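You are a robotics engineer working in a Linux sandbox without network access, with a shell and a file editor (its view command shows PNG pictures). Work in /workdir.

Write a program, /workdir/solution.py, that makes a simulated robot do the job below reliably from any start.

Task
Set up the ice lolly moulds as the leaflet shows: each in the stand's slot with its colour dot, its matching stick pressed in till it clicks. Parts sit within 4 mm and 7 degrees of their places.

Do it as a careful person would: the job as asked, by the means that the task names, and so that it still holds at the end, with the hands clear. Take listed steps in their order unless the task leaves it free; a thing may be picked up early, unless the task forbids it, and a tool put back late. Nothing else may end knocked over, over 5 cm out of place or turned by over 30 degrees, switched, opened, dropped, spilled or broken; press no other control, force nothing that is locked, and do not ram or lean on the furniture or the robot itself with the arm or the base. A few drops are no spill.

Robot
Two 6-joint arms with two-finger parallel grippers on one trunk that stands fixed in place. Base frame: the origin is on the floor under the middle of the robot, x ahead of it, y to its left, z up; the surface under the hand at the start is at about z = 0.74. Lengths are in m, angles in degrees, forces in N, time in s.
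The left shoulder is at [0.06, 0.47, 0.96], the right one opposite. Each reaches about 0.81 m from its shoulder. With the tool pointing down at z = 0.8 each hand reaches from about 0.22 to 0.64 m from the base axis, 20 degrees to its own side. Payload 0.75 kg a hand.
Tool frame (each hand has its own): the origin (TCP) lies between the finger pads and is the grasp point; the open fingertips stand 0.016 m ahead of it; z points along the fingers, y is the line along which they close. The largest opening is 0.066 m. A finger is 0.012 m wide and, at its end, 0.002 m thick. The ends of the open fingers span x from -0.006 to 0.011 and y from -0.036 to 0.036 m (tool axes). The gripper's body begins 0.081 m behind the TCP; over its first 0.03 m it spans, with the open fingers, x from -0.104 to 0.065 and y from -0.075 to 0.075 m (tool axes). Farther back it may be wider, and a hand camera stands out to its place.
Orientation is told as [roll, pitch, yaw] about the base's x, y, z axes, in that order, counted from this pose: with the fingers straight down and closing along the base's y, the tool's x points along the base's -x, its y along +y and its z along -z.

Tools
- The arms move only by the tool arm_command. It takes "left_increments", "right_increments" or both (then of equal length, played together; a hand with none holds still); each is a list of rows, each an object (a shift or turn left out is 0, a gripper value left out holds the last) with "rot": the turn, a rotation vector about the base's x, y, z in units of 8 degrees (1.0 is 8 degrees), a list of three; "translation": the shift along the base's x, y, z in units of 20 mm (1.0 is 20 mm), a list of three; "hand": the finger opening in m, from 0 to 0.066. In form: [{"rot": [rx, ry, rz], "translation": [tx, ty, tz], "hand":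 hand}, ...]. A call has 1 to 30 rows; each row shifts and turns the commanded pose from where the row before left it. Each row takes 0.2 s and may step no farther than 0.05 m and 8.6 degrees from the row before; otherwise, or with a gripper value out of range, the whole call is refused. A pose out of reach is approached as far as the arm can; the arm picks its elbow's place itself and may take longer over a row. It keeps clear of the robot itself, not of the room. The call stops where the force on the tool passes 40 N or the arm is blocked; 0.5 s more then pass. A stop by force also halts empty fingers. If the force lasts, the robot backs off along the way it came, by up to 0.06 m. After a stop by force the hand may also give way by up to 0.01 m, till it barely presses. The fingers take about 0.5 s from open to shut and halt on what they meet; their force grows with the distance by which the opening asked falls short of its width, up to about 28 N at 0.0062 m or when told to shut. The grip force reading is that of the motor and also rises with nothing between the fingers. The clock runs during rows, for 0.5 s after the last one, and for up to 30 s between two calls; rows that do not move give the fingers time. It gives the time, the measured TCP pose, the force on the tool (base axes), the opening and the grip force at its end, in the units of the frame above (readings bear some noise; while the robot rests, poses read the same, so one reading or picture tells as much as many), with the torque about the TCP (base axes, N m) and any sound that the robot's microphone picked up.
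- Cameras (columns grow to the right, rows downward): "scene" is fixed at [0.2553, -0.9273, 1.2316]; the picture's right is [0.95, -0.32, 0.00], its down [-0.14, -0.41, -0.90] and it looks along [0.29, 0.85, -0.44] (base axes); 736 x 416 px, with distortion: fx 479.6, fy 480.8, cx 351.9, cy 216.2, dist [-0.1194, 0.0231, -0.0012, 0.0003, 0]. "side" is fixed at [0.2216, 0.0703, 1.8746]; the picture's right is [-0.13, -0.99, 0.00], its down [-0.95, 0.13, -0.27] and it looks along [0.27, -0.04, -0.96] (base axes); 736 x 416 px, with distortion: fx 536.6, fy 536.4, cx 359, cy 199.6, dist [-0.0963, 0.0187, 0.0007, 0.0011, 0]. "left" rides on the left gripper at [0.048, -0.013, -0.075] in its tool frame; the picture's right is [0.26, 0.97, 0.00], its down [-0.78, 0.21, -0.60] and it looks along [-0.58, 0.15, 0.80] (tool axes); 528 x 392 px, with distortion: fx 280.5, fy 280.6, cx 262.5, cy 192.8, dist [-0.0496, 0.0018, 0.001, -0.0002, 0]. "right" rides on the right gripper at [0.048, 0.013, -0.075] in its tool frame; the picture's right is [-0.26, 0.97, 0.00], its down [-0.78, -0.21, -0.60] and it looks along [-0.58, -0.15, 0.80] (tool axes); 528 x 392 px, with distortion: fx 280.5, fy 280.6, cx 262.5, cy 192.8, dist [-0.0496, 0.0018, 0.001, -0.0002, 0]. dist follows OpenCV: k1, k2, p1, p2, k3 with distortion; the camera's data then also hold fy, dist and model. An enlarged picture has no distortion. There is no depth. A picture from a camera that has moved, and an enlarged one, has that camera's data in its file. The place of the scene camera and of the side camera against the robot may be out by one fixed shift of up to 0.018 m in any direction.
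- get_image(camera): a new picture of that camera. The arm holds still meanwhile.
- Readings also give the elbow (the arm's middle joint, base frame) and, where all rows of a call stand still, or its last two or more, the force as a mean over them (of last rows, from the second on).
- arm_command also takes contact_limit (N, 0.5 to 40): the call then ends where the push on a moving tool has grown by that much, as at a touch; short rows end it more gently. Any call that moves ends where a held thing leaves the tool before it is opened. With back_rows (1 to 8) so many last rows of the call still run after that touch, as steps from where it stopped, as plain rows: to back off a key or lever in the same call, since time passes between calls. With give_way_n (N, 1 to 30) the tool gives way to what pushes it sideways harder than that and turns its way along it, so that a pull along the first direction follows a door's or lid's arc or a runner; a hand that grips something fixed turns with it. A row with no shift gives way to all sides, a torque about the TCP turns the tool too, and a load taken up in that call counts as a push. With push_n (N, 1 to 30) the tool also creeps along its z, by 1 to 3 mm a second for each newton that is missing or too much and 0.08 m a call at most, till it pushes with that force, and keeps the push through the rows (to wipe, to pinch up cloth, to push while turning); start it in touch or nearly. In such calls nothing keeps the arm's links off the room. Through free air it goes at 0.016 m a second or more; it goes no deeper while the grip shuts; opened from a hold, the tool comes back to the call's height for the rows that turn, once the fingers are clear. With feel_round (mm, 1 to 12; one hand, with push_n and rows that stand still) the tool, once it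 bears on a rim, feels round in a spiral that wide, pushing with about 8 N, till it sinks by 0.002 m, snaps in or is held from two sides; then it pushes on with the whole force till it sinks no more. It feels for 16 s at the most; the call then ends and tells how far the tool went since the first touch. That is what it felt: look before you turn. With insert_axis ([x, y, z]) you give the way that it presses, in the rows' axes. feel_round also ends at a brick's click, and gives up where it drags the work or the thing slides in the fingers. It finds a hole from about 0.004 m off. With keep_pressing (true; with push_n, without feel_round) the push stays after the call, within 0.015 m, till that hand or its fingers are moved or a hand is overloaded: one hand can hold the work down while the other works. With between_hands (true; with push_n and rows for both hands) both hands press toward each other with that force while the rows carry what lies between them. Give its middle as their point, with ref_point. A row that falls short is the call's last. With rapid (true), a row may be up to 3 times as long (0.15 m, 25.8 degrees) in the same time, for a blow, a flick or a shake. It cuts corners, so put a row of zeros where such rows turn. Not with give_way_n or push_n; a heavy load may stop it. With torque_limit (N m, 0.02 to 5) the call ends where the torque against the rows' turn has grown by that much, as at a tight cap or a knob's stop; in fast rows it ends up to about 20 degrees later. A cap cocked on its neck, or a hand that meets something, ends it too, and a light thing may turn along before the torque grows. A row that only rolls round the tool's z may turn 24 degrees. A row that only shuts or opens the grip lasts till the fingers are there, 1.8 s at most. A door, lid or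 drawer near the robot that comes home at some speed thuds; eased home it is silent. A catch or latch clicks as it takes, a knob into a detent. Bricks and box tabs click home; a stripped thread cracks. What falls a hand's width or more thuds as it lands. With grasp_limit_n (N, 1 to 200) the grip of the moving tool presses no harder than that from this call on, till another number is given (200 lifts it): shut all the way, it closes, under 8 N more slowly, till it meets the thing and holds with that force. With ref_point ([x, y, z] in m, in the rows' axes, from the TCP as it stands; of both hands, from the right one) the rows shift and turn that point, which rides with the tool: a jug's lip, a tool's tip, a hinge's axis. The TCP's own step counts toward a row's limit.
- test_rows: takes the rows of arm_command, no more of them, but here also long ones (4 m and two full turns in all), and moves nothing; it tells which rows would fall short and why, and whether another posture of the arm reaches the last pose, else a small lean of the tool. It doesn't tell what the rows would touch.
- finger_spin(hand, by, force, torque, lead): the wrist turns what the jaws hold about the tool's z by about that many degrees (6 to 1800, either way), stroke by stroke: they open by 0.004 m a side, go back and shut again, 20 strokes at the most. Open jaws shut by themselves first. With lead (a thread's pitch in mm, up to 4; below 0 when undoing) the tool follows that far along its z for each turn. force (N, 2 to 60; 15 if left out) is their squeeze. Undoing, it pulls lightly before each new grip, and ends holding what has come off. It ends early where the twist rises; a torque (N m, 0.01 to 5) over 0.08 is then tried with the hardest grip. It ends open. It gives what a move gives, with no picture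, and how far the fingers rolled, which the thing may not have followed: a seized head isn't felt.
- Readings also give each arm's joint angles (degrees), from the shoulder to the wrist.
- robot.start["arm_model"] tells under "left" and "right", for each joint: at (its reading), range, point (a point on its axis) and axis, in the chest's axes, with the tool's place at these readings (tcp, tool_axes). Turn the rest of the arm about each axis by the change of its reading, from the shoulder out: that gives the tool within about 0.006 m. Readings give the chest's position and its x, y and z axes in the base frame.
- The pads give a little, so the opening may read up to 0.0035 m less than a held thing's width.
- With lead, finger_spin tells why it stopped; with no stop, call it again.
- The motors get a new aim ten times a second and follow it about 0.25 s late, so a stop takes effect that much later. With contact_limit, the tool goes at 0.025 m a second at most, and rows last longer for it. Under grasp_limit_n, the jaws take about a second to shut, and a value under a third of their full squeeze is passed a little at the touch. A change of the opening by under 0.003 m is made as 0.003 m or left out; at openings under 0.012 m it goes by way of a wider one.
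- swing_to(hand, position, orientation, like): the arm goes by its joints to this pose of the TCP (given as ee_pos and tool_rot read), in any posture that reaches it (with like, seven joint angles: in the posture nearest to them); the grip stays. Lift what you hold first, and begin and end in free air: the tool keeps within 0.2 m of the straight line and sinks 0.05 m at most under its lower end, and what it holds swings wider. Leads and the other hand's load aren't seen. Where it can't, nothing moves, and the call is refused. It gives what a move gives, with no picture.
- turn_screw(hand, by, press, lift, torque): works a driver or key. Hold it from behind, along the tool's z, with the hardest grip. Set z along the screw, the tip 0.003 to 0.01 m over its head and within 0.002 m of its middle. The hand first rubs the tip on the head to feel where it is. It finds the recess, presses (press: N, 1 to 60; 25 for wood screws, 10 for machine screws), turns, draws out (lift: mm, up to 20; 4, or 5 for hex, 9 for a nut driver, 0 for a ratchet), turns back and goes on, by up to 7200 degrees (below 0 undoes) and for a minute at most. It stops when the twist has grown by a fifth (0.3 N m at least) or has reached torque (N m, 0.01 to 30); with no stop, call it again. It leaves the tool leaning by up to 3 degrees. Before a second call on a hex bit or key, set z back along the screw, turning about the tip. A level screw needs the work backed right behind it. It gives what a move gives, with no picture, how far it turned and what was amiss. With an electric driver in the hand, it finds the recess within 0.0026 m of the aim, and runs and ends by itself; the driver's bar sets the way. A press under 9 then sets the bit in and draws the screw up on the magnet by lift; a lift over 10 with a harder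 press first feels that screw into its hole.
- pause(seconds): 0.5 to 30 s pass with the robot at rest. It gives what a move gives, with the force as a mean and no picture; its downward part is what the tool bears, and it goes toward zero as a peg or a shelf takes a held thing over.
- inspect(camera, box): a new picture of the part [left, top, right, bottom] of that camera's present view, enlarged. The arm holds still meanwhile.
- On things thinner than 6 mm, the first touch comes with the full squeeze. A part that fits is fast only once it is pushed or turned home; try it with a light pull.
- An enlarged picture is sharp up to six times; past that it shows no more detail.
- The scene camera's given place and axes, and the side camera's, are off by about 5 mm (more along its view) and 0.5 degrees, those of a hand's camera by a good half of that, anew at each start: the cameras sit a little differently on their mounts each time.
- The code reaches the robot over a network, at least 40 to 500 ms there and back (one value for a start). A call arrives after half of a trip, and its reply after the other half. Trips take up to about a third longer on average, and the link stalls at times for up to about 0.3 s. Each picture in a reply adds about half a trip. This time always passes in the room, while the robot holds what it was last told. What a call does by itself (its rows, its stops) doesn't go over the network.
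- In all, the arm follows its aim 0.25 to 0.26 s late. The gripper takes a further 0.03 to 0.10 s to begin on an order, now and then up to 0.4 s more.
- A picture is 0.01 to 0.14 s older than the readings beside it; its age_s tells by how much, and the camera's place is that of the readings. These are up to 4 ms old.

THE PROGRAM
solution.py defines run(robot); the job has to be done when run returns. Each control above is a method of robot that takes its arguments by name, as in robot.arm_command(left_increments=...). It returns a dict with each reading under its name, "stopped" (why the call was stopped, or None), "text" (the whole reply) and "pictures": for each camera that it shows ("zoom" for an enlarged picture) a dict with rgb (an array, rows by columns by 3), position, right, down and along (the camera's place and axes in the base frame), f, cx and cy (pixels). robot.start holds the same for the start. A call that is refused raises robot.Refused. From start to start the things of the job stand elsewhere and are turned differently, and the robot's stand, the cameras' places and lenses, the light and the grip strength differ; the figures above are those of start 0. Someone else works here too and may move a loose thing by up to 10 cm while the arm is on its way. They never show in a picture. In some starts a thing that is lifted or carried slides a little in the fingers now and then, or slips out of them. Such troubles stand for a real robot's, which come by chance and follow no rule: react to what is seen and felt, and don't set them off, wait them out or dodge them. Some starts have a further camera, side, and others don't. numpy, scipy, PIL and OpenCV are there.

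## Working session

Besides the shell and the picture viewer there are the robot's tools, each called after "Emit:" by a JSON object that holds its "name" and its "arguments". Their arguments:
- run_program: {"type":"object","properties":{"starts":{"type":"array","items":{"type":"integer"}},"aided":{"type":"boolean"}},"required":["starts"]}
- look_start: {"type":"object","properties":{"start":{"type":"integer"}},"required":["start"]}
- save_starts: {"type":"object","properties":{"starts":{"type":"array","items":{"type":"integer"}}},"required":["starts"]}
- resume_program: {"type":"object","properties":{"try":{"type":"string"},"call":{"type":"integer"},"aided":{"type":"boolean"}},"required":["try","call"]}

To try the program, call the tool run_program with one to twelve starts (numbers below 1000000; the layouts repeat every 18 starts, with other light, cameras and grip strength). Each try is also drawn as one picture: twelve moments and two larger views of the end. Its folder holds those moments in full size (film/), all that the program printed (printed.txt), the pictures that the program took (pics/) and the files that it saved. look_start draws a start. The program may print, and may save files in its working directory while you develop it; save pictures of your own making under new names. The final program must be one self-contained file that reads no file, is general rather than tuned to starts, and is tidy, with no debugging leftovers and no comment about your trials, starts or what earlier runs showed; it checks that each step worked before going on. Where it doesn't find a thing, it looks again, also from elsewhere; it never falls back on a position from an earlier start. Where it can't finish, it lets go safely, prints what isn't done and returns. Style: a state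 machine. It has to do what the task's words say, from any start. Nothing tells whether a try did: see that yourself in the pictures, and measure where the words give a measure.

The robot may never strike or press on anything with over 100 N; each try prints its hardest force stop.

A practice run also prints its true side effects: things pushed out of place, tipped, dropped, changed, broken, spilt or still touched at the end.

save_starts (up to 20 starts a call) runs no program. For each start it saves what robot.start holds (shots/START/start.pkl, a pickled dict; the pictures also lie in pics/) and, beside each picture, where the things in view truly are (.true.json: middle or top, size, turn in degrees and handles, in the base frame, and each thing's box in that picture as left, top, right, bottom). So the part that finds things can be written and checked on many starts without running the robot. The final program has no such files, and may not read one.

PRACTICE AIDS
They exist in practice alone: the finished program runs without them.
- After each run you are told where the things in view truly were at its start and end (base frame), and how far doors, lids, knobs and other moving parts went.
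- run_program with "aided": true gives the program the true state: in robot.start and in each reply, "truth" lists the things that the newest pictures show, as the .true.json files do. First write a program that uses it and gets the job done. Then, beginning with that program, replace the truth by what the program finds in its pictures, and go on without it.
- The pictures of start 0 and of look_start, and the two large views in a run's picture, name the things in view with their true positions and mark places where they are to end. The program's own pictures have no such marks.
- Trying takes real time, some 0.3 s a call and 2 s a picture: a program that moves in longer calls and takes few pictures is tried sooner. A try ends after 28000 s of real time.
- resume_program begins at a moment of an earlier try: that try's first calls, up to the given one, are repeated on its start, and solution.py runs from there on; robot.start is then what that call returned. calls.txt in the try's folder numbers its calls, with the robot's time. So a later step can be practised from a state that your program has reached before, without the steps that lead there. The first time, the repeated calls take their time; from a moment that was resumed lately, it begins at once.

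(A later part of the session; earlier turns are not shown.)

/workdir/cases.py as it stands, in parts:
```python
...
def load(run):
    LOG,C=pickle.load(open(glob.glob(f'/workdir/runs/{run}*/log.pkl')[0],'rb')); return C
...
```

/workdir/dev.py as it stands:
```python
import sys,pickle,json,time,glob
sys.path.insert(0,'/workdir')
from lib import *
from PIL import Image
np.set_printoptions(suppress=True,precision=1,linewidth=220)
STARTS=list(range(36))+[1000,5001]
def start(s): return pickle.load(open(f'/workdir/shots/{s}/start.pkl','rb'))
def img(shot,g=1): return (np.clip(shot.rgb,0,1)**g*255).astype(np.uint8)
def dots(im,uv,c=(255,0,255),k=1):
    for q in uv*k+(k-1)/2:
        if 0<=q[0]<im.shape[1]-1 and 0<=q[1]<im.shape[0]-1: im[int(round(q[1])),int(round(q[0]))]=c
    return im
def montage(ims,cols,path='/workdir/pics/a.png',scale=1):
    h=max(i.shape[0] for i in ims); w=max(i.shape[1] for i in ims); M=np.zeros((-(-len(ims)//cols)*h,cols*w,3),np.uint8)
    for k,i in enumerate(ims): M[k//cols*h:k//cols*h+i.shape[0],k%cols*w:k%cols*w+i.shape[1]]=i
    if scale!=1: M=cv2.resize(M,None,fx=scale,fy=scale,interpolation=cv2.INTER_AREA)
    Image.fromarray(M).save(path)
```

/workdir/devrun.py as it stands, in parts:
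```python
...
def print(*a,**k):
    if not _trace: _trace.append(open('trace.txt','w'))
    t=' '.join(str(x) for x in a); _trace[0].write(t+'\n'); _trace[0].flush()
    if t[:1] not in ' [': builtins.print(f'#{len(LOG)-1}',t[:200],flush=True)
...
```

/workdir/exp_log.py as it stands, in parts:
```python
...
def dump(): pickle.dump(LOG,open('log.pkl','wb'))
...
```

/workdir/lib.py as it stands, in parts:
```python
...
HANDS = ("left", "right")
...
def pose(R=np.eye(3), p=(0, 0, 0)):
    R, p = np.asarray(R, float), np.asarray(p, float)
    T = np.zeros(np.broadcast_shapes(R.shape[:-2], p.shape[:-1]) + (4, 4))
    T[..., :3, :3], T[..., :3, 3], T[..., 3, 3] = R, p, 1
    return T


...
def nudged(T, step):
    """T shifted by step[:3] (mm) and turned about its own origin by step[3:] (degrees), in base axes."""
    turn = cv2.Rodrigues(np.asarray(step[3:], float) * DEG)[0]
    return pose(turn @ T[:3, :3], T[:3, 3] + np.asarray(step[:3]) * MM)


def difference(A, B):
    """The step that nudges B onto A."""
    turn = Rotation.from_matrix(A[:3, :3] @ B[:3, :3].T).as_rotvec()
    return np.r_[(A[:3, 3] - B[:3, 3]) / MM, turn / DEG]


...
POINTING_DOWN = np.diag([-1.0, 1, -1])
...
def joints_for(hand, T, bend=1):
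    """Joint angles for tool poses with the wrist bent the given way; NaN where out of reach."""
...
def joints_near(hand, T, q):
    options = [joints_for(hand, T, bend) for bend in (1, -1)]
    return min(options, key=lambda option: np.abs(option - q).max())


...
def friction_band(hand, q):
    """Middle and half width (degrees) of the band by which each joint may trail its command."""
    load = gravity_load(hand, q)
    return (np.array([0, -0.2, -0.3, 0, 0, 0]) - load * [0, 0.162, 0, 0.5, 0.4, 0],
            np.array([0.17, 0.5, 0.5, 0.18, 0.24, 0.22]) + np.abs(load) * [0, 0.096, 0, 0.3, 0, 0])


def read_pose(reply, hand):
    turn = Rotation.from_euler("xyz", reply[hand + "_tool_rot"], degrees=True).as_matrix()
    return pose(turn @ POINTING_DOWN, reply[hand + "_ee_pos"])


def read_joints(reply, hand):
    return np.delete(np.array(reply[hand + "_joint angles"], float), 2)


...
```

```bash
cd /workdir; grep -n "orange mould" runs/023_start3/trace.txt | cut -c1-150; awk '/approach orange mould/{f=1} f{print} /approach green stick/{if(f)exit}' runs/023_start3/trace.txt | cut -c1-150 | tail -95
```

```text
185:[294 430s] approach orange mould left top c9.7 g0.0 w46 l90 wl1 gap14 [375, 346, 755] 89 -108 true [371, 342, 754] 87 -162
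187:[298 436s] grasp orange mould left top c9.7 g0.0 w46 l90 wl2 gap18 [375, 347, 754] 88 -180 true [371, 342, 754] 87 -162
193:[311 451s] choose after orange mould [369, 70, 753] 87 -88 true [362, 66, 754] 87 -91
194:[311 453s] approach orange mould right top c1.2 g0.0 w46 l45 wl42 gap26 [369, 70, 753] 87 -88 true [362, 66, 754] 87 -91
196:[315 459s] grasp orange mould right top c1.2 g0.0 w46 l45 wl45 gap30 [366, 71, 750] 90 -6 true [362, 66, 754] 87 -91
268:orange mould, insert: it does not go in
274:[398 556s] choose after orange mould [370, 0, 777] 0 105 true [362, -2, 777] 0 100
275:[398 557s] approach orange mould right top c0.1 g0.0 w46 l10 wl10 gap30 [370, 0, 777] 0 105 true [362, -2, 777] 0 100
277:[401 562s] grasp orange mould right top c0.1 g0.0 w46 l10 wl10 gap30 [371, 3, 777] 0 101 true [362, -2, 777] 0 100
317:[444 617s] choose after orange mould [502, -71, 783] 1 -90 true [493, -78, 784] 0 89
        346 insert true rel [ 2.3  8.  38. ] tilt 0/0 est rel [ 1.1  3.9 37.8] F[0.9, 1.4, 10.7]
        347 insert true rel [-0.7  4.  44. ] tilt 0/0 est rel [-2.  -0.7 43.6] F[4.9, 2.7, -4.3]
     seen_in_hand #348 ok s0.97 n186 L151 fits1 [ 0.1  0.3 -0.9 -0.5  0.4 -0.1] 
        349 insert true rel [-0.7  4.  45. ] tilt 1/0 est rel [ 0.3  0.4 45.5] F[9.2, 4.6, -3.6]
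        350 settle true rel [-1.7  3.  41. ] tilt 0/0 est rel [-1.3 -0.7 41.8] F[-4.2, -2.0, 1.4]
        351 settle true rel [-0.7  3.  40. ] tilt 1/0 est rel [ 0.1  0.4 41. ] F[-8.9, -4.6, 0.9]
        352 settle true rel [-0.7  4.  43. ] tilt 1/0 est rel [ 0.5  0.5 43.4] F[7.6, 4.5, -4.1]
        353 insert true rel [-0.7  5.  37. ] tilt 0/0 est rel [ 0.9  2.3 38.1] F[-3.2, -2.6, 10.1]
        354 insert true rel [-0.7  3.  42. ] tilt 0/0 est rel [ 0.8 -0.4 42. ] F[7.5, 4.4, -3.6]
     seen_in_hand #355 ok s0.95 n178 L149 fits1 [-0.2  0.1 -0.3 -0.  -0.   0.1] 
        356 insert true rel [ 0.3  1.  42. ] tilt 0/0 est rel [-1.2 -0.1 42.9] F[-0.9, 0.6, -1.9]
        357 settle true rel [ 2.3  1.  39. ] tilt 0/0 est rel [ 1.1  0.1 39.6] F[-6.7, -3.7, 1.5]
        358 settle true rel [ 1.3  1.  44. ] tilt 1/0 est rel [ 0.4 -0.5 44.4] F[8.8, 5.2, -3.7]
        359 settle true rel [ 0.3  1.  40. ] tilt 0/0 est rel [-0.5 -0.2 40.5] F[-5.0, -4.3, 1.9]
        360 insert true rel [ 1.3  3.  37. ] tilt 0/0 est rel [ 0.5  2.1 38.1] F[1.1, -1.2, 9.7]
        361 insert true rel [ 0.3  1.  45. ] tilt 1/0 est rel [-0.6 -0.2 45.1] F[-2.8, -1.1, -4.6]
     seen_in_hand #362 ok s0.97 n182 L150 fits1 [-0.5 -0.1  0.1 -0.7 -0.5 -0.2] 
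        363 insert true rel [ 2.3  6.  41. ] tilt 0/0 est rel [-0.8  0.8 41.5] F[-6.2, -3.6, 2.2]
        364 settle true rel [ 3.3  5.  43. ] tilt 1/0 est rel [-0.1  0.2 43.3] F[8.8, 5.5, -2.1]
        365 settle true rel [ 3.3  4.  40. ] tilt 1/0 est rel [ 0.4 -0.8 40.8] F[-7.4, -3.2, 1.5]
        366 settle true rel [ 3.3  5.  44. ] tilt 1/0 est rel [-0.1  0.  44.2] F[3.2, 1.5, -3.6]
        367 insert true rel [ 3.3  6.  38. ] tilt 0/0 est rel [ 0.8  1.  38.1] F[-7.4, -5.4, 11.0]
        368 insert true rel [ 4.3  5.  43. ] tilt 1/0 est rel [ 0.9 -0.  43.2] F[-1.5, -0.4, -4.7]
     seen_in_hand #369 ok s0.98 n176 L137 fits1 [-0.   0.  -0.7 -0.2  0.9  0.1] 
        370 insert true rel [ 0.3  6.  43. ] tilt 0/0 est rel [ 1.8  0.8 43.6] F[9.7, 4.4, -2.6]
        371 settle true rel [-0.7  6.  43. ] tilt 1/0 est rel [ 0.3  0.8 43.2] F[6.1, 3.7, -1.2]
        372 settle true rel [-1.7  4.  41. ] tilt 0/0 est rel [-0.3 -0.9 42. ] F[-0.2, -0.8, 0.8]
        373 insert true rel [ 0.3  6.  38. ] tilt 1/0 est rel [ 1.9  1.4 38.3] F[-3.4, -3.9, 11.8]
        374 insert true rel [-1.7  4.  41. ] tilt 1/0 est rel [ 0.5 -0.9 41.3] F[6.8, 3.5, -3.7]
     seen_in_hand #375 ok s0.99 n165 L135 fits1 [ 0.1  0.3 -0.9 -0.2  0.3  0. ] 
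        376 insert true rel [-0.7 -1.  39. ] tilt 1/0 est rel [ 0.5 -2.  40. ] F[8.5, 4.9, -3.5]
        377 settle true rel [-2.7  2.  42. ] tilt 1/0 est rel [-1.2  1.1 42.7] F[-0.2, -0.3, -3.1]
        378 settle true rel [ 1.3 -2.  37. ] tilt 1/0 est rel [ 2.6 -2.8 38.2] F[-7.5, -4.6, 2.6]
        379 settle true rel [-1.7  2.  42. ] tilt 0/0 est rel [-0.6  1.2 42.8] F[9.2, 4.3, -2.7]
        380 insert true rel [-1.7  2.  37. ] tilt 2/0 est rel [ 0.1  2.1 37.7] F[-0.2, -0.2, 9.3]
        381 insert true rel [-2.7 -1.  45. ] tilt 3/0 est rel [-1.5 -0.9 44.7] F[-0.1, 0.9, -4.6]
     seen_in_hand #382 ok s1.00 n109 L110 fits1 [ 0.3  0.1 -1.  -0.   3.3  0. ] 
        383 insert true rel [ 1.3 -1.  38. ] tilt 1/0 est rel [-2.  -1.4 38.6] F[-4.5, -2.0, 1.5]
        384 settle true rel [ 7.3  5.  47. ] tilt 1/0 est rel [ 3.   4.2 47.5] F[1.6, -0.4, -3.5]
        385 settle true rel [ 3.3  3.  44. ] tilt 0/0 est rel [-0.4  2.3 44.4] F[3.8, 2.6, 0.3]
        386 settle true rel [ 3.3  1.  42. ] tilt 0/0 est rel [ 0.2 -0.  42.8] F[3.7, 1.3, 1.9]
        387 insert true rel [ 4.3  1.  37. ] tilt 1/0 est rel [ 1.1  1.5 38. ] F[1.0, -1.5, 9.0]
        388 insert true rel [ 3.3 -2.  44. ] tilt 1/0 est rel [-0.9 -2.  44.3] F[-0.4, 1.0, -3.8]
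     seen_in_hand #389 ok s1.00 n109 L115 fits1 [-0.4 -0.6 -0.1  0.7  0.8 -0.4] 
orange mould, insert: it does not go in
[389 543s] recover right o44.6 l52 F[-0.4, 1.0, -3.8] [506, -76, 828] 2 90 true [497, -81, 828] 1 84
[392 548s] carry right o44.6 l52 F[-2.0, -0.9, -4.4] [502, -78, 888] 2 90 true [494, -82, 888] 2 85
     seen_in_hand #393 ok s0.95 n108 L111 fits1 [ 0.1  0.1  0.1  0.   0.6 -0.2] 
[393 549s] set_down right o44.6 l53 F[-2.0, -0.9, -4.4] [503, -77, 888] 2 90 true [494, -82, 888] 2 85
     seen_in_hand #395 ok s0.95 n120 L120 fits1 [ 0.3  0.1 -0.1  0.2  0.5  0.4] 
[398 556s] choose after orange mould [370, 0, 777] 0 105 true [362, -2, 777] 0 100
[398 557s] approach orange mould right top c0.1 g0.0 w46 l10 wl10 gap30 [370, 0, 777] 0 105 true [362, -2, 777] 0 100
     recognised #400 ok s1.00 n280 L365 fits2 [ 0.8  3.1 -0.9 -0.2 -0.1 -4.4] [-0.25]
[401 562s] grasp orange mould right top c0.1 g0.0 w46 l10 wl10 gap30 [371, 3, 777] 0 101 true [362, -2, 777] 0 100
     still_there #402 ok s1.00 n281 L366 fits1 [-0.4 -0.2 -0.2  0.1  0.1 -0. ] 
[408 570s] carry right o44.8 l10 F[-1.3, -2.5, -5.1] [368, 3, 837] 0 101 true [362, -2, 838] 0 100
     seen_in_hand #409 ok s0.98 n356 L346 fits1 [ 1.   0.2 -0.8  0.2 -0.1 -0.4] 
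[409 571s] aim right o44.8 l10 F[-1.3, -2.5, -5.1] [370, 3, 838] 0 101 true [362, -2, 838] 0 100
     stand_seen #411 ok s0.00 n79 L0 fits1 [ 0.2 -1.2  0.4 -0.2 -0.  -0.1] 
     seen_in_hand #411 ok s0.94 n349 L355 fits1 [-0.  -0.2  0.1  0.4  0.1  0.3] 
[412 578s] insert right o44.8 l10 F[-13.5, -10.2, -1.6] [500, -74, 831] 0 90 true [492, -79, 831] 0 90
     seen_in_hand #413 ok s0.96 n354 L352 fits1 [ 0.2  0.2 -0.3 -0.2  0.1 -0.1] 
        414 insert true rel [-1.7 -0.  47. ] tilt 0/0 est rel [-2.2 -1.  47.2] F[-4.8, -3.9, -2.0]
        415 insert true rel [ 0.3 -0.  43. ] tilt 0/0 est rel [-0.2 -0.8 42.5] F[-9.4, -6.2, 0.2]
        416 settle true rel [-0.7  2.  41. ] tilt 0/0 est rel [-1.   1.3 41.2] F[-13.1, -10.8, -1.5]
        417 settle true rel [ 0.3 -0.  42. ] tilt 0/0 est rel [-0.5 -1.3 41.7] F[1.2, 1.8, -4.1]
        418 settle true rel [-0.7  2.  43. ] tilt 0/0 est rel [-1.3  1.  42.3] F[12.9, 9.7, -0.3]
        419 insert true rel [ 2.3  4.  37. ] tilt 0/0 est rel [ 1.5  2.8 36.9] F[4.3, 3.2, 13.1]
        420 insert true rel [ 3.3 -2.  41. ] tilt 1/0 est rel [ 2.6 -2.7 40.2] F[-0.6, -0.4, -4.3]
     seen_in_hand #421 ok s0.97 n356 L355 fits1 [-0.2  0.5 -0.5 -1.1 -0.4 -0.4] 
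        422 insert true rel [ 6.3 -1.  45. ] tilt 1/0 est rel [ 2.9 -1.7 44.5] F[14.9, 11.2, -1.4]
        423 settle true rel [ 3.3  1.  42. ] tilt 1/0 est rel [ 0.6  0.4 42.1] F[5.3, 3.2, 1.9]
        424 insert true rel [ 3.3  3.  37. ] tilt 1/0 est rel [ 1.   2.1 36.5] F[-2.7, -3.2, 10.5]
        425 insert true rel [ 3.3  1.  40. ] tilt 1/0 est rel [-0.2  0.8 39.8] F[-10.0, -8.9, -1.9]
     seen_in_hand #426 ok s0.95 n344 L350 fits1 [ 0.4 -0.2 -0.4  0.3  1.2 -0.1] 
        427 insert true rel [ 1.3  5.  43. ] tilt 1/0 est rel [-0.   1.9 42.6] F[13.2, 11.1, -0.3]
        428 settle true rel [-2.7  2.  38. ] tilt 0/0 est rel [-3.9 -0.7 37.5] F[9.3, 9.6, -1.8]
        429 settle true rel [ 1.3  3.  39. ] tilt 1/0 est rel [-0.3 -0.1 38.5] F[5.1, 5.1, -1.9]
        430 settle true rel [ 1.3  3.  40. ] tilt 1/0 est rel [ 0.2 -0.2 39. ] F[1.5, -0.2, -3.4]
        431 insert true rel [ 2.3  4.  37. ] tilt 1/0 est rel [ 2.1  0.4 36.8] F[5.0, 3.0, 8.0]
        432 insert true rel [ 0.3  1.  40. ] tilt 1/0 est rel [ 0.1 -1.6 39.7] F[-11.0, -8.8, -2.0]
     seen_in_hand #433 ok s0.95 n356 L353 fits1 [-0.1  0.5 -0.6 -1.2 -0.2  0.2] 
        434 insert true rel [-0.7  1.  48. ] tilt 1/0 est rel [ 0.5 -0.1 47.2] F[13.5, 11.4, -1.0]
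        435 settle true rel [-1.7  1.  42. ] tilt 1/0 est rel [-0.4 -0.2 41.3] F[-13.0, -9.4, -1.0]
        436 settle true rel [ 0.3  2.  44. ] tilt 1/0 est rel [ 1.2  1.2 43.9] F[-6.0, -5.1, -3.0]
        437 settle true rel [ 0.3  2.  45. ] tilt 1/0 est rel [ 1.2  0.7 44.3] F[9.7, 8.7, -0.6]
        438 insert true rel [-0.7 -0.  27. ] tilt 1/0 est rel [ 0.4 -1.5 26.9] F[-0.5, -0.6, 2.8]
[438 610s] lower right o44.6 l11 F[-0.5, -0.6, 2.8] [501, -75, 811] 0 90 true [493, -79, 811] 1 89
        439 lower true rel [-0.7  1.   1. ] tilt 1/0 est rel [ 0.4 -0.4  0.5] F[3.5, 1.9, 5.6]
[439 612s] release right o44.6 l11 F[3.5, 1.9, 5.6] [501, -74, 785] 0 90 true [493, -78, 785] 1 89
[442 615s] verify
     stand_seen #444 ok s0.00 n152 L0 fits1 [ 0.2  0.6 -0.4  0.1  0.2  0. ] 
     seen_in_slot #444 ok s0.97 n226 L345 fits1 [-0.6  1.6 -0.2  1.   0.7  0.1] 
[444 617s] choose after orange mould [502, -71, 783] 1 -90 true [493, -78, 784] 0 89
[444 618s] approach green stick right blade c1.7 g0.0 w11 l85 wl24 gap8 [662, -269, 768] 109 33 true [652, -276, 768] 109 -149
```

```bash
cd /workdir; cat > t26.py <<'E'
import sys,pickle,glob
from dev import *
def series(LOG,hand):
    cmd=None; out=[]; qprev=None
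    for i,(n,k,r) in enumerate(LOG):
        if n=='swing_to' and k['hand']==hand:
            cmd=pose(Rotation.from_euler('xyz',k['orientation'],degrees=True).as_matrix()@POINTING_DOWN,k['position'])
        if hand+'_ee_pos' not in r: continue
        q=joints_near(hand,read_pose(r,hand),read_joints(r,hand))
        if n=='arm_command' and hand+'_increments' in k and cmd is not None:
            qs=[joints_for(hand,cmd)]
            for row in k[hand+'_increments']:
                cmd=nudged(cmd,np.r_[np.array(row.get('translation',[0,0,0]))*20,np.array(row.get('rot',[0,0,0]))*8]); qs.append(joints_for(hand,cmd))
            if r['stopped']: cmd=None; continue
            rows=k[hand+'_increments']
            out.append(dict(i=i,qs=np.array(qs),q=q,qprev=qprev,cmd=cmd,T=read_pose(r,hand),still=not rows[-1].get('translation'),F=r[hand+'_contact_force'],t=r['t']))
        qprev=q
    return out
if __name__=='__main__':
    S={}
    for d in sys.argv[1:]:
        LOG,_=pickle.load(open(d+'/log.pkl','rb'))
        S[d]={h:series(LOG,h) for h in HANDS}
    pickle.dump(S,open('series.pkl','wb'))
E
python t26.py runs/022_start0 runs/023_start1 runs/023_start2 runs/023_start3
cat > t27.py <<'E'
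from dev import *
import pickle
S=pickle.load(open('series.pkl','rb'))
np.set_printoptions(precision=2,suppress=True,linewidth=200)
for d in S:
  for h in HANDS:
    s=[x for x in S[d][h] if x['still'] and np.isfinite(x['qs']).all()]
    q=np.array([x['q'] for x in s]); e=np.array([x['qs'][-1]-x['q'] for x in s]); mv=np.array([x['q']-x['qprev'] for x in s])
    # direction of the last command movement
    way=np.array([np.sign(x['qs'][-1]-x['qs'][max(-len(x['qs']),-5)]) for x in s])
    m,hf=friction_band(h,q); res=[]
    for j in range(6):
        ok=(np.abs(mv[:,j])>.1)&(np.sign(mv[:,j])==way[:,j])
        A=np.c_[np.ones(ok.sum()),(way*hf)[ok,j]]; y=(e-m)[ok,j]
        x=least_squares(lambda x:A@x-y,[0,1],loss='soft_l1',f_scale=.1).x
        res.append(f'{x[0]:5.2f} {x[1]:4.2f} ({np.median(np.abs(A@x-y)):.2f})')
    print(d[-6:],h[0],' | '.join(res))
s=[x for x in S['runs/023_start3']['right'] if 412<=x['i']<=439]
for x in s:
    m,hf=friction_band('right',x['q']); print(x['i'],'mv',x['q']-x['qprev'],'e/half',(x['qs'][-1]-x['q']-m)/hf)
print(hf)
E
python t27.py
```

```text
start0 l  0.04 0.63 (0.09) |  0.15 1.05 (0.16) | -0.34 0.92 (0.26) | -0.01 0.52 (0.12) |  0.12 0.95 (0.22) |  0.02 0.64 (0.19)
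start0 r -0.05 0.80 (0.09) | -0.20 1.00 (0.19) |  0.32 0.66 (0.43) |  0.00 0.57 (0.13) | -0.18 0.66 (0.28) |  0.04 0.72 (0.18)
start1 l  0.05 1.11 (0.10) | -0.33 0.94 (0.20) |  0.41 0.52 (0.31) |  0.04 0.59 (0.12) | -0.04 0.84 (0.19) | -0.20 0.60 (0.18)
start1 r  0.12 0.59 (0.07) | -0.05 1.02 (0.16) | -0.08 0.89 (0.19) | -0.04 0.43 (0.14) |  0.01 0.96 (0.17) |  0.16 0.55 (0.19)
start2 l -0.17 0.71 (0.07) |  0.06 1.03 (0.17) | -0.20 0.90 (0.32) | -0.07 0.34 (0.15) |  0.17 0.71 (0.25) | -0.10 0.57 (0.15)
start2 r -0.07 1.04 (0.11) | -0.03 0.94 (0.13) |  0.14 0.73 (0.19) |  0.06 0.59 (0.16) | -0.09 0.91 (0.20) | -0.08 0.63 (0.23)
start3 l -0.02 0.65 (0.08) |  0.08 0.88 (0.20) | -0.17 0.63 (0.33) |  0.05 0.37 (0.13) |  0.18 0.84 (0.26) | -0.05 0.47 (0.19)Traceback (most recent call last):
  File "/workdir/t27.py", line 15, in <module>
    x=least_squares(lambda x:A@x-y,[0,1],loss='soft_l1',f_scale=.1).x
      ~~~~~~~~~~~~~^^^^^^^^^^^^^^^^^^^^^^^^^^^^^^^^^^^^^^^^^^^^^^^^
    return func(*args, **kwargs)
    raise ValueError("Residuals are not finite in the initial point.")
ValueError: Residuals are not finite in the initial point.
```

```bash
cd /workdir; sed -i "s/ok=(np.abs(mv\[:,j\])>.1)&/ok=np.isfinite(e[:,j])\&(np.abs(mv[:,j])>.1)\&/" t27.py; python t27.py | tail -32
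```

```text
start0 l  0.04 0.63 (0.09) |  0.15 1.05 (0.16) | -0.34 0.92 (0.26) | -0.01 0.52 (0.12) |  0.12 0.95 (0.22) |  0.02 0.64 (0.19)
start0 r -0.05 0.80 (0.09) | -0.20 1.00 (0.19) |  0.32 0.66 (0.43) |  0.00 0.57 (0.13) | -0.18 0.66 (0.28) |  0.04 0.72 (0.18)
start1 l  0.05 1.11 (0.10) | -0.33 0.94 (0.20) |  0.41 0.52 (0.31) |  0.04 0.59 (0.12) | -0.04 0.84 (0.19) | -0.20 0.60 (0.18)
start1 r  0.12 0.59 (0.07) | -0.05 1.02 (0.16) | -0.08 0.89 (0.19) | -0.04 0.43 (0.14) |  0.01 0.96 (0.17) |  0.16 0.55 (0.19)
start2 l -0.17 0.71 (0.07) |  0.06 1.03 (0.17) | -0.20 0.90 (0.32) | -0.07 0.34 (0.15) |  0.17 0.71 (0.25) | -0.10 0.57 (0.15)
start2 r -0.07 1.04 (0.11) | -0.03 0.94 (0.13) |  0.14 0.73 (0.19) |  0.06 0.59 (0.16) | -0.09 0.91 (0.20) | -0.08 0.63 (0.23)
start3 l -0.02 0.65 (0.08) |  0.08 0.88 (0.20) | -0.17 0.63 (0.33) |  0.05 0.37 (0.13) |  0.18 0.84 (0.26) | -0.05 0.47 (0.19)Traceback (most recent call last):
  File "/workdir/t27.py", line 15, in <module>
    x=least_squares(lambda x:A@x-y,[0,1],loss='soft_l1',f_scale=.1).x
      ~~~~~~~~~~~~~^^^^^^^^^^^^^^^^^^^^^^^^^^^^^^^^^^^^^^^^^^^^^^^^
    return func(*args, **kwargs)
    raise ValueError("Residuals are not finite in the initial point.")
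ValueError: Residuals are not finite in the initial point.
```

```bash
cd /workdir; sed -i "s/ok=np.isfinite(e\[:,j\])&/ok=np.isfinite((e-m)[:,j])\&np.isfinite(way[:,j])\&/" t27.py; python t27.py | tail -32
```

```text
start0 r -0.05 0.80 (0.09) | -0.20 1.00 (0.19) |  0.32 0.66 (0.43) |  0.00 0.57 (0.13) | -0.18 0.66 (0.28) |  0.04 0.72 (0.18)
start1 l  0.05 1.11 (0.10) | -0.33 0.94 (0.20) |  0.41 0.52 (0.31) |  0.04 0.59 (0.12) | -0.04 0.84 (0.19) | -0.20 0.60 (0.18)
start1 r  0.12 0.59 (0.07) | -0.05 1.02 (0.16) | -0.08 0.89 (0.19) | -0.04 0.43 (0.14) |  0.01 0.96 (0.17) |  0.16 0.55 (0.19)
start2 l -0.17 0.71 (0.07) |  0.06 1.03 (0.17) | -0.20 0.90 (0.32) | -0.07 0.34 (0.15) |  0.17 0.71 (0.25) | -0.10 0.57 (0.15)
start2 r -0.07 1.04 (0.11) | -0.03 0.94 (0.13) |  0.14 0.73 (0.19) |  0.06 0.59 (0.16) | -0.09 0.91 (0.20) | -0.08 0.63 (0.23)
start3 l -0.02 0.65 (0.08) |  0.08 0.88 (0.20) | -0.17 0.63 (0.33) |  0.05 0.37 (0.13) |  0.18 0.84 (0.26) | -0.05 0.47 (0.19)
start3 r  0.04 0.76 (0.11) | -0.04 0.88 (0.21) |  0.04 0.77 (0.27) | -0.02 0.48 (0.16) | -0.04 0.77 (0.23) | -0.13 0.63 (0.21)
412 mv [ -2.02  14.84 -19.24  15.09  19.49  -8.21] e/half [-1.43  1.04 -2.03  1.06  2.19 -1.5 ]
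414 mv [-0.06  0.02 -0.07  0.14  0.04  0.12] e/half [-0.76 -0.03 -1.01 -0.92 -0.51  0.7 ]
415 mv [ 0.03  0.47 -0.01 -0.34 -0.69  0.03] e/half [-0.36  0.92 -1.07 -0.16 -0.96 -0.59]
416 mv [-0.01  0.36 -0.39  0.57  0.07 -0.12] e/half [-0.7   0.77 -0.73 -0.04  0.55 -0.2 ]
417 mv [ 0.02 -0.07 -0.04 -0.68  0.38  0.58] e/half [-0.85 -1.22  0.95 -0.11 -1.4  -1.53]
418 mv [-0.05 -0.41  0.78  0.77 -0.82 -0.77] e/half [-0.92 -0.48 -0.07 -0.47 -0.17 -1.41]
419 mv [ 0.01  0.43  0.24 -0.08 -1.37 -0.19] e/half [-0.55  1.09  2.18 -1.87 -2.07 -0.05]
420 mv [-0.36  0.23 -1.18 -0.36  1.93  0.08] e/half [ 1.57 -1.09 -0.19 -0.52 -0.52  1.13]
422 mv [ 0.22 -0.49  0.23 -0.84 -0.7   0.68] e/half [ 2.6  -1.16  1.97 -1.3  -2.86  1.53]
423 mv [ 0.38 -0.15  0.74 -0.22 -0.7   0.25] e/half [ 1.91  0.41  1.08 -0.96 -0.61  2.11]
424 mv [ 0.    0.13  0.88  0.31 -1.45  0.11] e/half [ 0.75  1.24  1.84 -0.34 -2.01  0.13]
425 mv [ 0.06  0.31 -1.3  -0.27  1.74  0.25] e/half [ 0.44  0.24 -0.06 -1.13  0.13  0.48]
427 mv [ 0.01 -0.97  1.54  1.05 -1.39 -0.2 ] e/half [-1.11 -1.21  2.12  1.41 -1.97 -2.36]
428 mv [-0.11 -0.02  0.95  0.41  0.08 -0.2 ] e/half [-1.25 -0.49  0.45 -0.01  0.15 -2.27]
429 mv [-0.05 -0.   -0.15 -0.32 -0.62 -0.08] e/half [-0.8  -0.38 -1.92 -1.45  1.81 -1.64]
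430 mv [-0.01 -0.01 -0.08 -0.06  0.03 -0.09] e/half [-0.46 -0.3  -2.76  0.17  4.   -0.54]
431 mv [-0.16 -0.23  0.95  0.31 -1.42 -0.65] e/half [ 0.56  1.33  0.05 -0.15  0.29  0.03]
432 mv [-0.02  0.19 -1.01 -0.09  1.79  0.24] e/half [ 1.87  0.81 -2.49 -2.07  2.29  2.13]
434 mv [ 0.49 -2.62  3.76 -1.15 -2.74  0.59] e/half [ 0.87 -0.54 -1.2  -1.08  1.31  0.18]
435 mv [ 0.03  0.97 -0.8   0.03  0.59  0.11] e/half [-0.35  1.14 -2.84  0.85  3.07 -0.15]
436 mv [-0.05  0.03 -0.5   0.16  0.06 -0.05] e/half [-0.41 -0.4  -0.9   0.1   0.97 -0.93]
437 mv [-0.04 -0.12  0.15  0.   -0.03 -0.04] e/half [ 0.35 -0.6   0.57 -1.5   0.28 -0.31]
438 mv [-0.01  0.88  1.62 -0.21 -2.03 -0.63] e/half [ 0.67  0.93 -0.37  0.3   1.45  0.29]
439 mv [-0.04  1.88  1.55  0.49 -3.47 -0.4 ] e/half [ 0.87  0.94  0.54  0.08 -0.17  0.14]
[0.17 1.39 0.5  0.22 0.24 0.22]
```

```bash
cd /workdir; cat > t28.py <<'E'
from dev import *
import pickle
S=pickle.load(open('series.pkl','rb'))
np.set_printoptions(precision=2,suppress=True,linewidth=200,floatmode='fixed',sign=' ')
s=[x for x in S['runs/023_start3']['right'] if 412<=x['i']<=439]
for x in s:
    print(x['i'],len(x['qs'])-1,'dc',x['qs'][-1]-x['qs'][0],'mv',x['q']-x['qprev'],'e',(x['qs'][-1]-x['q']),'dX',difference(x['cmd'],x['T'])[:3].round(1))
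print(s[0]['q'])
LOG,_=pickle.load(open('runs/023_start3/log.pkl','rb'))
print(LOG[430][1]); print(LOG[430][2]['text'][:900])
E
python t28.py
```

```text
412 5 dc [ -2.24  15.44 -20.92  15.71  20.10  -8.34] mv [ -2.02  14.84 -19.24  15.09  19.49  -8.21] e [-0.24 -0.25 -1.31  0.32  0.50 -0.33] dX [ 4.00  1.50  9.70]
414 3 dc [ 0.06 -1.47  0.44 -0.31 -0.61  0.60] mv [-0.06  0.02 -0.07  0.14  0.04  0.12] e [-0.13 -1.74 -0.80 -0.13 -0.15  0.15] dX [  6.10   2.60  22.10]
415 3 dc [ 0.10  1.79 -0.04 -0.17 -0.80 -0.26] mv [ 0.03  0.47 -0.01 -0.34 -0.69  0.03] e [-0.06 -0.43 -0.83  0.04 -0.26 -0.13] dX [ 4.20  2.80  9.00]
416 3 dc [-0.07  0.15 -0.22  0.60  0.43 -0.03] mv [-0.01  0.36 -0.39  0.57  0.07 -0.12] e [-0.12 -0.63 -0.66  0.07  0.10 -0.04] dX [  3.30   1.40  10.00]
417 3 dc [-0.01 -2.84  0.80 -0.70 -0.09  0.28] mv [ 0.02 -0.07 -0.04 -0.68  0.38  0.58] e [-0.15 -3.40  0.18  0.05 -0.37 -0.34] dX [  5.40   2.60  34.00]
418 3 dc [-0.06  0.61  0.27  0.70 -0.52 -0.75] mv [-0.05 -0.41  0.78  0.77 -0.82 -0.77] e [-0.16 -2.37 -0.34 -0.03 -0.07 -0.31] dX [  5.30   2.10  26.10]
419 6 dc [ 0.07  2.61  1.37 -0.40 -1.83  0.11] mv [ 0.01  0.43  0.24 -0.08 -1.37 -0.19] e [-0.09 -0.19  0.79 -0.35 -0.53 -0.01] dX [ 0.60 -2.40 -2.40]
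420 3 dc [-0.00 -2.80 -2.37 -0.06  2.31  0.34] mv [-0.36  0.23 -1.18 -0.36  1.93  0.08] e [ 0.27 -3.23 -0.39 -0.04 -0.16  0.25] dX [  3.80   6.40  35.30]
422 3 dc [ 0.39 -0.59  1.31 -1.02 -1.27  0.77] mv [ 0.22 -0.49  0.23 -0.84 -0.70  0.68] e [ 0.44 -3.33  0.68 -0.22 -0.72  0.34] dX [  1.30   5.90  30.60]
423 3 dc [ 0.26  2.04  0.30 -0.14 -0.16  0.38] mv [ 0.38 -0.15  0.74 -0.22 -0.70  0.25] e [ 0.33 -1.13  0.24 -0.14 -0.18  0.46] dX [-0.60  3.20 10.30]
424 6 dc [-0.19  1.30  1.26  0.45 -1.79 -0.33] mv [ 0.00  0.13  0.88  0.31 -1.45  0.11] e [ 0.13  0.03  0.62 -0.01 -0.52  0.03] dX [-1.50  0.40 -3.50]
425 3 dc [ 0.00 -1.10 -2.24 -0.45  2.26  0.33] mv [ 0.06  0.31 -1.30 -0.27  1.74  0.25] e [ 0.07 -1.38 -0.33 -0.18 -0.00  0.11] dX [  2.80   2.40  15.90]
427 3 dc [-0.25 -2.97  2.63  1.63 -1.90 -0.83] mv [ 0.01 -0.97  1.54  1.05 -1.39 -0.20] e [-0.19 -3.38  0.76  0.39 -0.51 -0.52] dX [  3.60   2.10  30.90]
428 3 dc [-0.13  0.99  0.12  0.10  0.60 -0.18] mv [-0.11 -0.02  0.95  0.41  0.08 -0.20] e [-0.21 -2.38 -0.08  0.08  0.00 -0.50] dX [  4.70   1.30  24.80]
429 3 dc [ 0.03  0.15 -1.33 -0.65 -0.23  0.06] mv [-0.05 -0.00 -0.15 -0.32 -0.62 -0.08] e [-0.14 -2.23 -1.26 -0.25  0.40 -0.36] dX [  7.20   3.00  29.60]
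430 3 dc [ 0.05  0.09 -0.50  0.30  0.55  0.16] mv [-0.01 -0.01 -0.08 -0.06  0.03 -0.09] e [-0.08 -2.12 -1.68  0.11  0.92 -0.12] dX [  5.70   4.20  30.90]
431 5 dc [ 0.01  2.03  2.36  0.24 -2.31 -0.53] mv [-0.16 -0.23  0.95  0.31 -1.42 -0.65] e [ 0.10  0.14 -0.28  0.04  0.03  0.01] dX [-0.10  1.40  0.10]
432 3 dc [ 0.20 -0.53 -2.28 -0.52  2.28  0.70] mv [-0.02  0.19 -1.01 -0.09  1.79  0.24] e [ 0.32 -0.58 -1.55 -0.39  0.51  0.47] dX [  2.90   4.90  14.10]
434 3 dc [ 0.32 -4.47  4.41 -0.93 -2.98  0.16] mv [ 0.49 -2.62  3.76 -1.15 -2.74  0.59] e [ 0.15 -2.42 -0.90 -0.17  0.27  0.04] dX [  4.30   4.80  29.70]
435 3 dc [-0.18  3.28 -1.62  0.46  1.02  0.04] mv [ 0.03  0.97 -0.80  0.03  0.59  0.11] e [-0.06 -0.12 -1.72  0.26  0.69 -0.03] dX [  3.70   3.50  10.50]
436 3 dc [-0.06 -2.10  0.47 -0.01 -0.45 -0.22] mv [-0.05  0.03 -0.50  0.16  0.06 -0.05] e [-0.07 -2.24 -0.75  0.09  0.19 -0.20] dX [  4.90   3.50  27.10]
437 3 dc [ 0.09 -0.39  0.89 -0.35 -0.19  0.09] mv [-0.04 -0.12  0.15  0.00 -0.03 -0.04] e [ 0.06 -2.51 -0.01 -0.26  0.02 -0.07] dX [  3.20   2.30  25.70]
438 6 dc [ 0.05  2.99  1.15  0.19 -1.75 -0.49] mv [-0.01  0.88  1.62 -0.21 -2.03 -0.63] e [ 0.11 -0.40 -0.49  0.14  0.31  0.06] dX [ 0.40  2.50  6.70]
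439 7 dc [-0.01  1.89  2.00  0.45 -3.86 -0.43] mv [-0.04  1.88  1.55  0.49 -3.47 -0.40] e [ 0.15 -0.40 -0.03  0.09 -0.08  0.03] dX [-0.10  2.30  4.30]
[ 39.00  53.39  42.87   7.59  81.61 -48.28]
{'right_increments': [{'translation': [-0.054228836478426024, 0.05665220895567715, 0.08759862639471927], 'rot': [0.018723966310951603, 0.04142313871319754, -0.0073862438237004184]}, {}, {}]}
t: 756.7
left_ee_pos: [0.3254, 0.3995, 1.0514]
left_tool_rot: [1.6, -19.7, -20.3]
left_contact_force: [0.3, -0.9, -0.3]
left_mean force: [0.29, 0.2, -0.11]
left_moment: [0.01, -0.04, -0.01]
left_opening: 0.059
left_finger_force: 0.1
left_joint angles: [14.7, -28.9, 0.0, 121.2, 0.3, 68.0, -5.5]
left_elbow: [-0.0301, 0.4931, 1.2512]
right_ee_pos: [0.4985, -0.0804, 0.851]
right_tool_rot: [2.5, -8.0, 85.4]
right_contact_force: [1.5, -0.2, -3.4]
right_mean force: [0.03, 0.44, -3.03]
right_moment: [0.19, -0.1, 0.01]
right_opening: 0.0448
right_finger_force: 11.6
right_joint angles: [39.1, 53.3, 0.0, 44.9, 7.6, 78.2, -47.8]
right_elbow: [0.2739, -0.2959, 1.0919]
right joints allow a turn about the tool's z of: [220.0, -120.0]
chest position: [-0.0001, 0.0, 0.96]
chest axes: [[1.0, 0.0, 0.0], [0.0, 1.0, 0.0], [0.0, 0.0, 1.0]]
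```

```bash
cd /workdir; for d in runs/022_start0/printed.txt runs/023_start{1,2,3}/trace.txt; do echo $d settles $(grep -c "settle true" $d) inserts $(grep -c "insert true" $d) press $(grep -c "follow\|press true" $d); done; grep -n "green stick\|red stick" runs/023_start2/trace.txt | cut -c1-140 | head -12; python - <<'E'
import pickle,numpy as np
LOG,C=pickle.load(open('/workdir/runs/023_start2/log.pkl','rb'))
last=None
for i,(n,k,r) in enumerate(LOG):
    for t in r.get('truth',[]):
        if t['name']=='green lolly mould' and i>230:
            s=(round(t['tilt']),)
            if s!=last: print(i,n,[x for x in k if 'incr' in x],t['centre'],t['tilt'],r.get('left_ee_pos'),r.get('left_opening'))
            last=s
for i in range(488,495):
    n,k,r=LOG[i]; print(i,n,r.get('left_ee_pos'),r.get('left_tool_rot'),r.get('left_opening'),r.get('left_finger_force'),r.get('left_contact_force'))
E
```

```text
runs/022_start0/printed.txt settles 31 inserts 36 press 8
runs/023_start1/trace.txt settles 32 inserts 36 press 8
runs/023_start2/trace.txt settles 32 inserts 39 press 11
runs/023_start3/trace.txt settles 93 inserts 103 press 5
155:[218 316s] approach green stick right blade c0.9 g0.0 w11 l95 wl3 gap30 [418, -196, 757] 98 -170 true [414, -196, 759] 97 0
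157:[221 320s] grasp green stick right blade c0.9 g0.0 w11 l95 wl3 gap30 [417, -196, 759] 98 178 true [414, -196, 759] 97 0
185:[258 363s] choose after green stick [497, 180, 817] 1 -91 true [495, 179, 817] 0 -91
186:[258 364s] approach red stick right blade c4.3 g1.8 w10 l95 wl26 gap7 [693, -283, 759] 109 104 true [688, -285, 760] 109 -75
188:[262 370s] grasp red stick right blade c3.7 g1.8 w10 l95 wl27 gap8 [693, -283, 761] 110 104 true [688, -285, 760] 109 -75
217:[299 417s] choose after red stick [496, 130, 818] 0 -91 true [494, 128, 817] 0 -90
369:green stick, straighten: the fingers have not got it
371:[498 713s] choose after green stick [498, 170, 816] 8 -91 true [495, 170, 818] 13 -91
382:green stick, straighten: the fingers have not got it
384:[516 734s] choose after green stick [497, 170, 818] 9 -90 true [495, 170, 818] 13 -91
395:green stick, straighten: the fingers have not got it
397:[534 757s] choose after green stick [497, 170, 817] 8 -90 true [496, 173, 818] 10 -91
231 get_image [] [0.494, 0.18, 0.784] 0 None None
253 arm_command ['left_increments'] [0.495, 0.18, 0.785] 1 [0.4994, 0.1789, 0.8538] 0.0088
255 arm_command ['left_increments'] [0.495, 0.179, 0.784] 0 [0.4994, 0.1785, 0.8543] 0.0178
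326 arm_command ['left_increments'] [0.495, 0.178, 0.787] 15 [0.3212, 0.1204, 0.8553] 0.0237
333 arm_command ['left_increments'] [0.495, 0.177, 0.786] 14 [0.4724, 0.0336, 0.9459] 0.0088
490 arm_command ['left_increments'] [0.496, 0.177, 0.786] 19 [0.5028, 0.1568, 0.8764] 0.0176
491 arm_command ['left_increments'] [0.496, 0.177, 0.786] 18 [0.5021, 0.1576, 0.8767] 0.0179
493 arm_command ['left_increments'] [0.496, 0.177, 0.786] 16 [0.5001, 0.1601, 0.8773] 0.0182
496 arm_command ['left_increments'] [0.495, 0.177, 0.786] 13 [0.4977, 0.163, 0.8807] 0.0
508 arm_command ['left_increments'] [0.496, 0.177, 0.786] 19 [0.5008, 0.158, 0.8768] 0.0175
509 arm_command ['left_increments'] [0.496, 0.177, 0.786] 18 [0.5007, 0.1592, 0.8772] 0.018
512 arm_command ['left_increments'] [0.497, 0.177, 0.786] 17 [0.4998, 0.1577, 0.8791] 0.0
514 arm_command ['left_increments'] [0.495, 0.178, 0.786] 12 [0.499, 0.1641, 0.8812] 0.0
515 arm_command ['left_increments'] [0.495, 0.177, 0.786] 13 [0.4986, 0.1645, 0.8812] 0.014
526 arm_command ['left_increments'] [0.497, 0.177, 0.786] 19 [0.5011, 0.1594, 0.8774] 0.0173
528 arm_command ['left_increments'] [0.497, 0.177, 0.786] 18 [0.5, 0.1617, 0.8779] 0.018
529 arm_command ['left_increments'] [0.497, 0.177, 0.786] 17 [0.4987, 0.1627, 0.878] 0.0182
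530 arm_command ['left_increments'] [0.497, 0.177, 0.786] 15 [0.4982, 0.1597, 0.8796] 0.0
532 arm_command ['left_increments'] [0.495, 0.178, 0.786] 10 [0.4952, 0.1668, 0.8815] 0.0
544 arm_command ['left_increments'] [0.497, 0.177, 0.786] 19 [0.4987, 0.1589, 0.8763] 0.018
545 arm_command ['left_increments'] [0.497, 0.177, 0.786] 18 [0.4985, 0.1597, 0.8769] 0.0184
546 arm_command ['left_increments'] [0.497, 0.177, 0.786] 17 [0.4981, 0.1606, 0.8774] 0.0185
548 arm_command ['left_increments'] [0.497, 0.177, 0.786] 16 [0.499, 0.1582, 0.8788] 0.0
550 arm_command ['left_increments'] [0.497, 0.178, 0.786] 12 [0.4996, 0.1646, 0.8813] 0.0
551 arm_command ['left_increments'] [0.496, 0.177, 0.787] 16 [0.5009, 0.1675, 0.8804] 0.0138
552 arm_command ['left_increments'] [0.496, 0.177, 0.786] 13 [0.5023, 0.1743, 0.9256] 0.014
562 arm_command ['left_increments'] [0.497, 0.177, 0.786] 19 [0.5021, 0.1607, 0.8777] 0.0172
564 arm_command ['left_increments'] [0.497, 0.177, 0.786] 18 [0.5009, 0.1626, 0.8781] 0.0179
565 arm_command ['left_increments'] [0.497, 0.177, 0.786] 17 [0.4996, 0.1639, 0.8781] 0.0181
566 arm_command ['left_increments'] [0.497, 0.178, 0.786] 15 [0.4989, 0.1604, 0.8795] 0.0
568 arm_command ['left_increments'] [0.496, 0.178, 0.786] 10 [0.4965, 0.1673, 0.8812] 0.0
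569 arm_command ['left_increments'] [0.497, 0.179, 0.784] 0 [0.4951, 0.1688, 0.8813] 0.014
488 get_image None None None None None
489 arm_command [0.4992, 0.1623, 0.9024] [1.5, -1.0, -3.8] 0.0176 0.0 [-10.3, 7.5, -1.5]
490 arm_command [0.5028, 0.1568, 0.8764] [-0.3, -2.9, -4.8] 0.0176 0.1 [1.1, -3.8, 27.8]
491 arm_command [0.5021, 0.1576, 0.8767] [0.0, -2.9, -3.9] 0.0179 0.8 [-2.8, -0.2, 23.1]
492 arm_command [0.501, 0.1587, 0.8767] [0.3, -2.7, -3.9] 0.0183 2.3 [-4.2, 0.5, 21.8]
493 arm_command [0.5001, 0.1601, 0.8773] [0.8, -2.0, -4.2] 0.0182 1.5 [-8.5, 2.6, 22.4]
494 arm_command [0.5005, 0.1582, 0.8793] [0.5, -2.2, -4.6] 0.0 29.2 [0.5, -5.1, 29.8]
```

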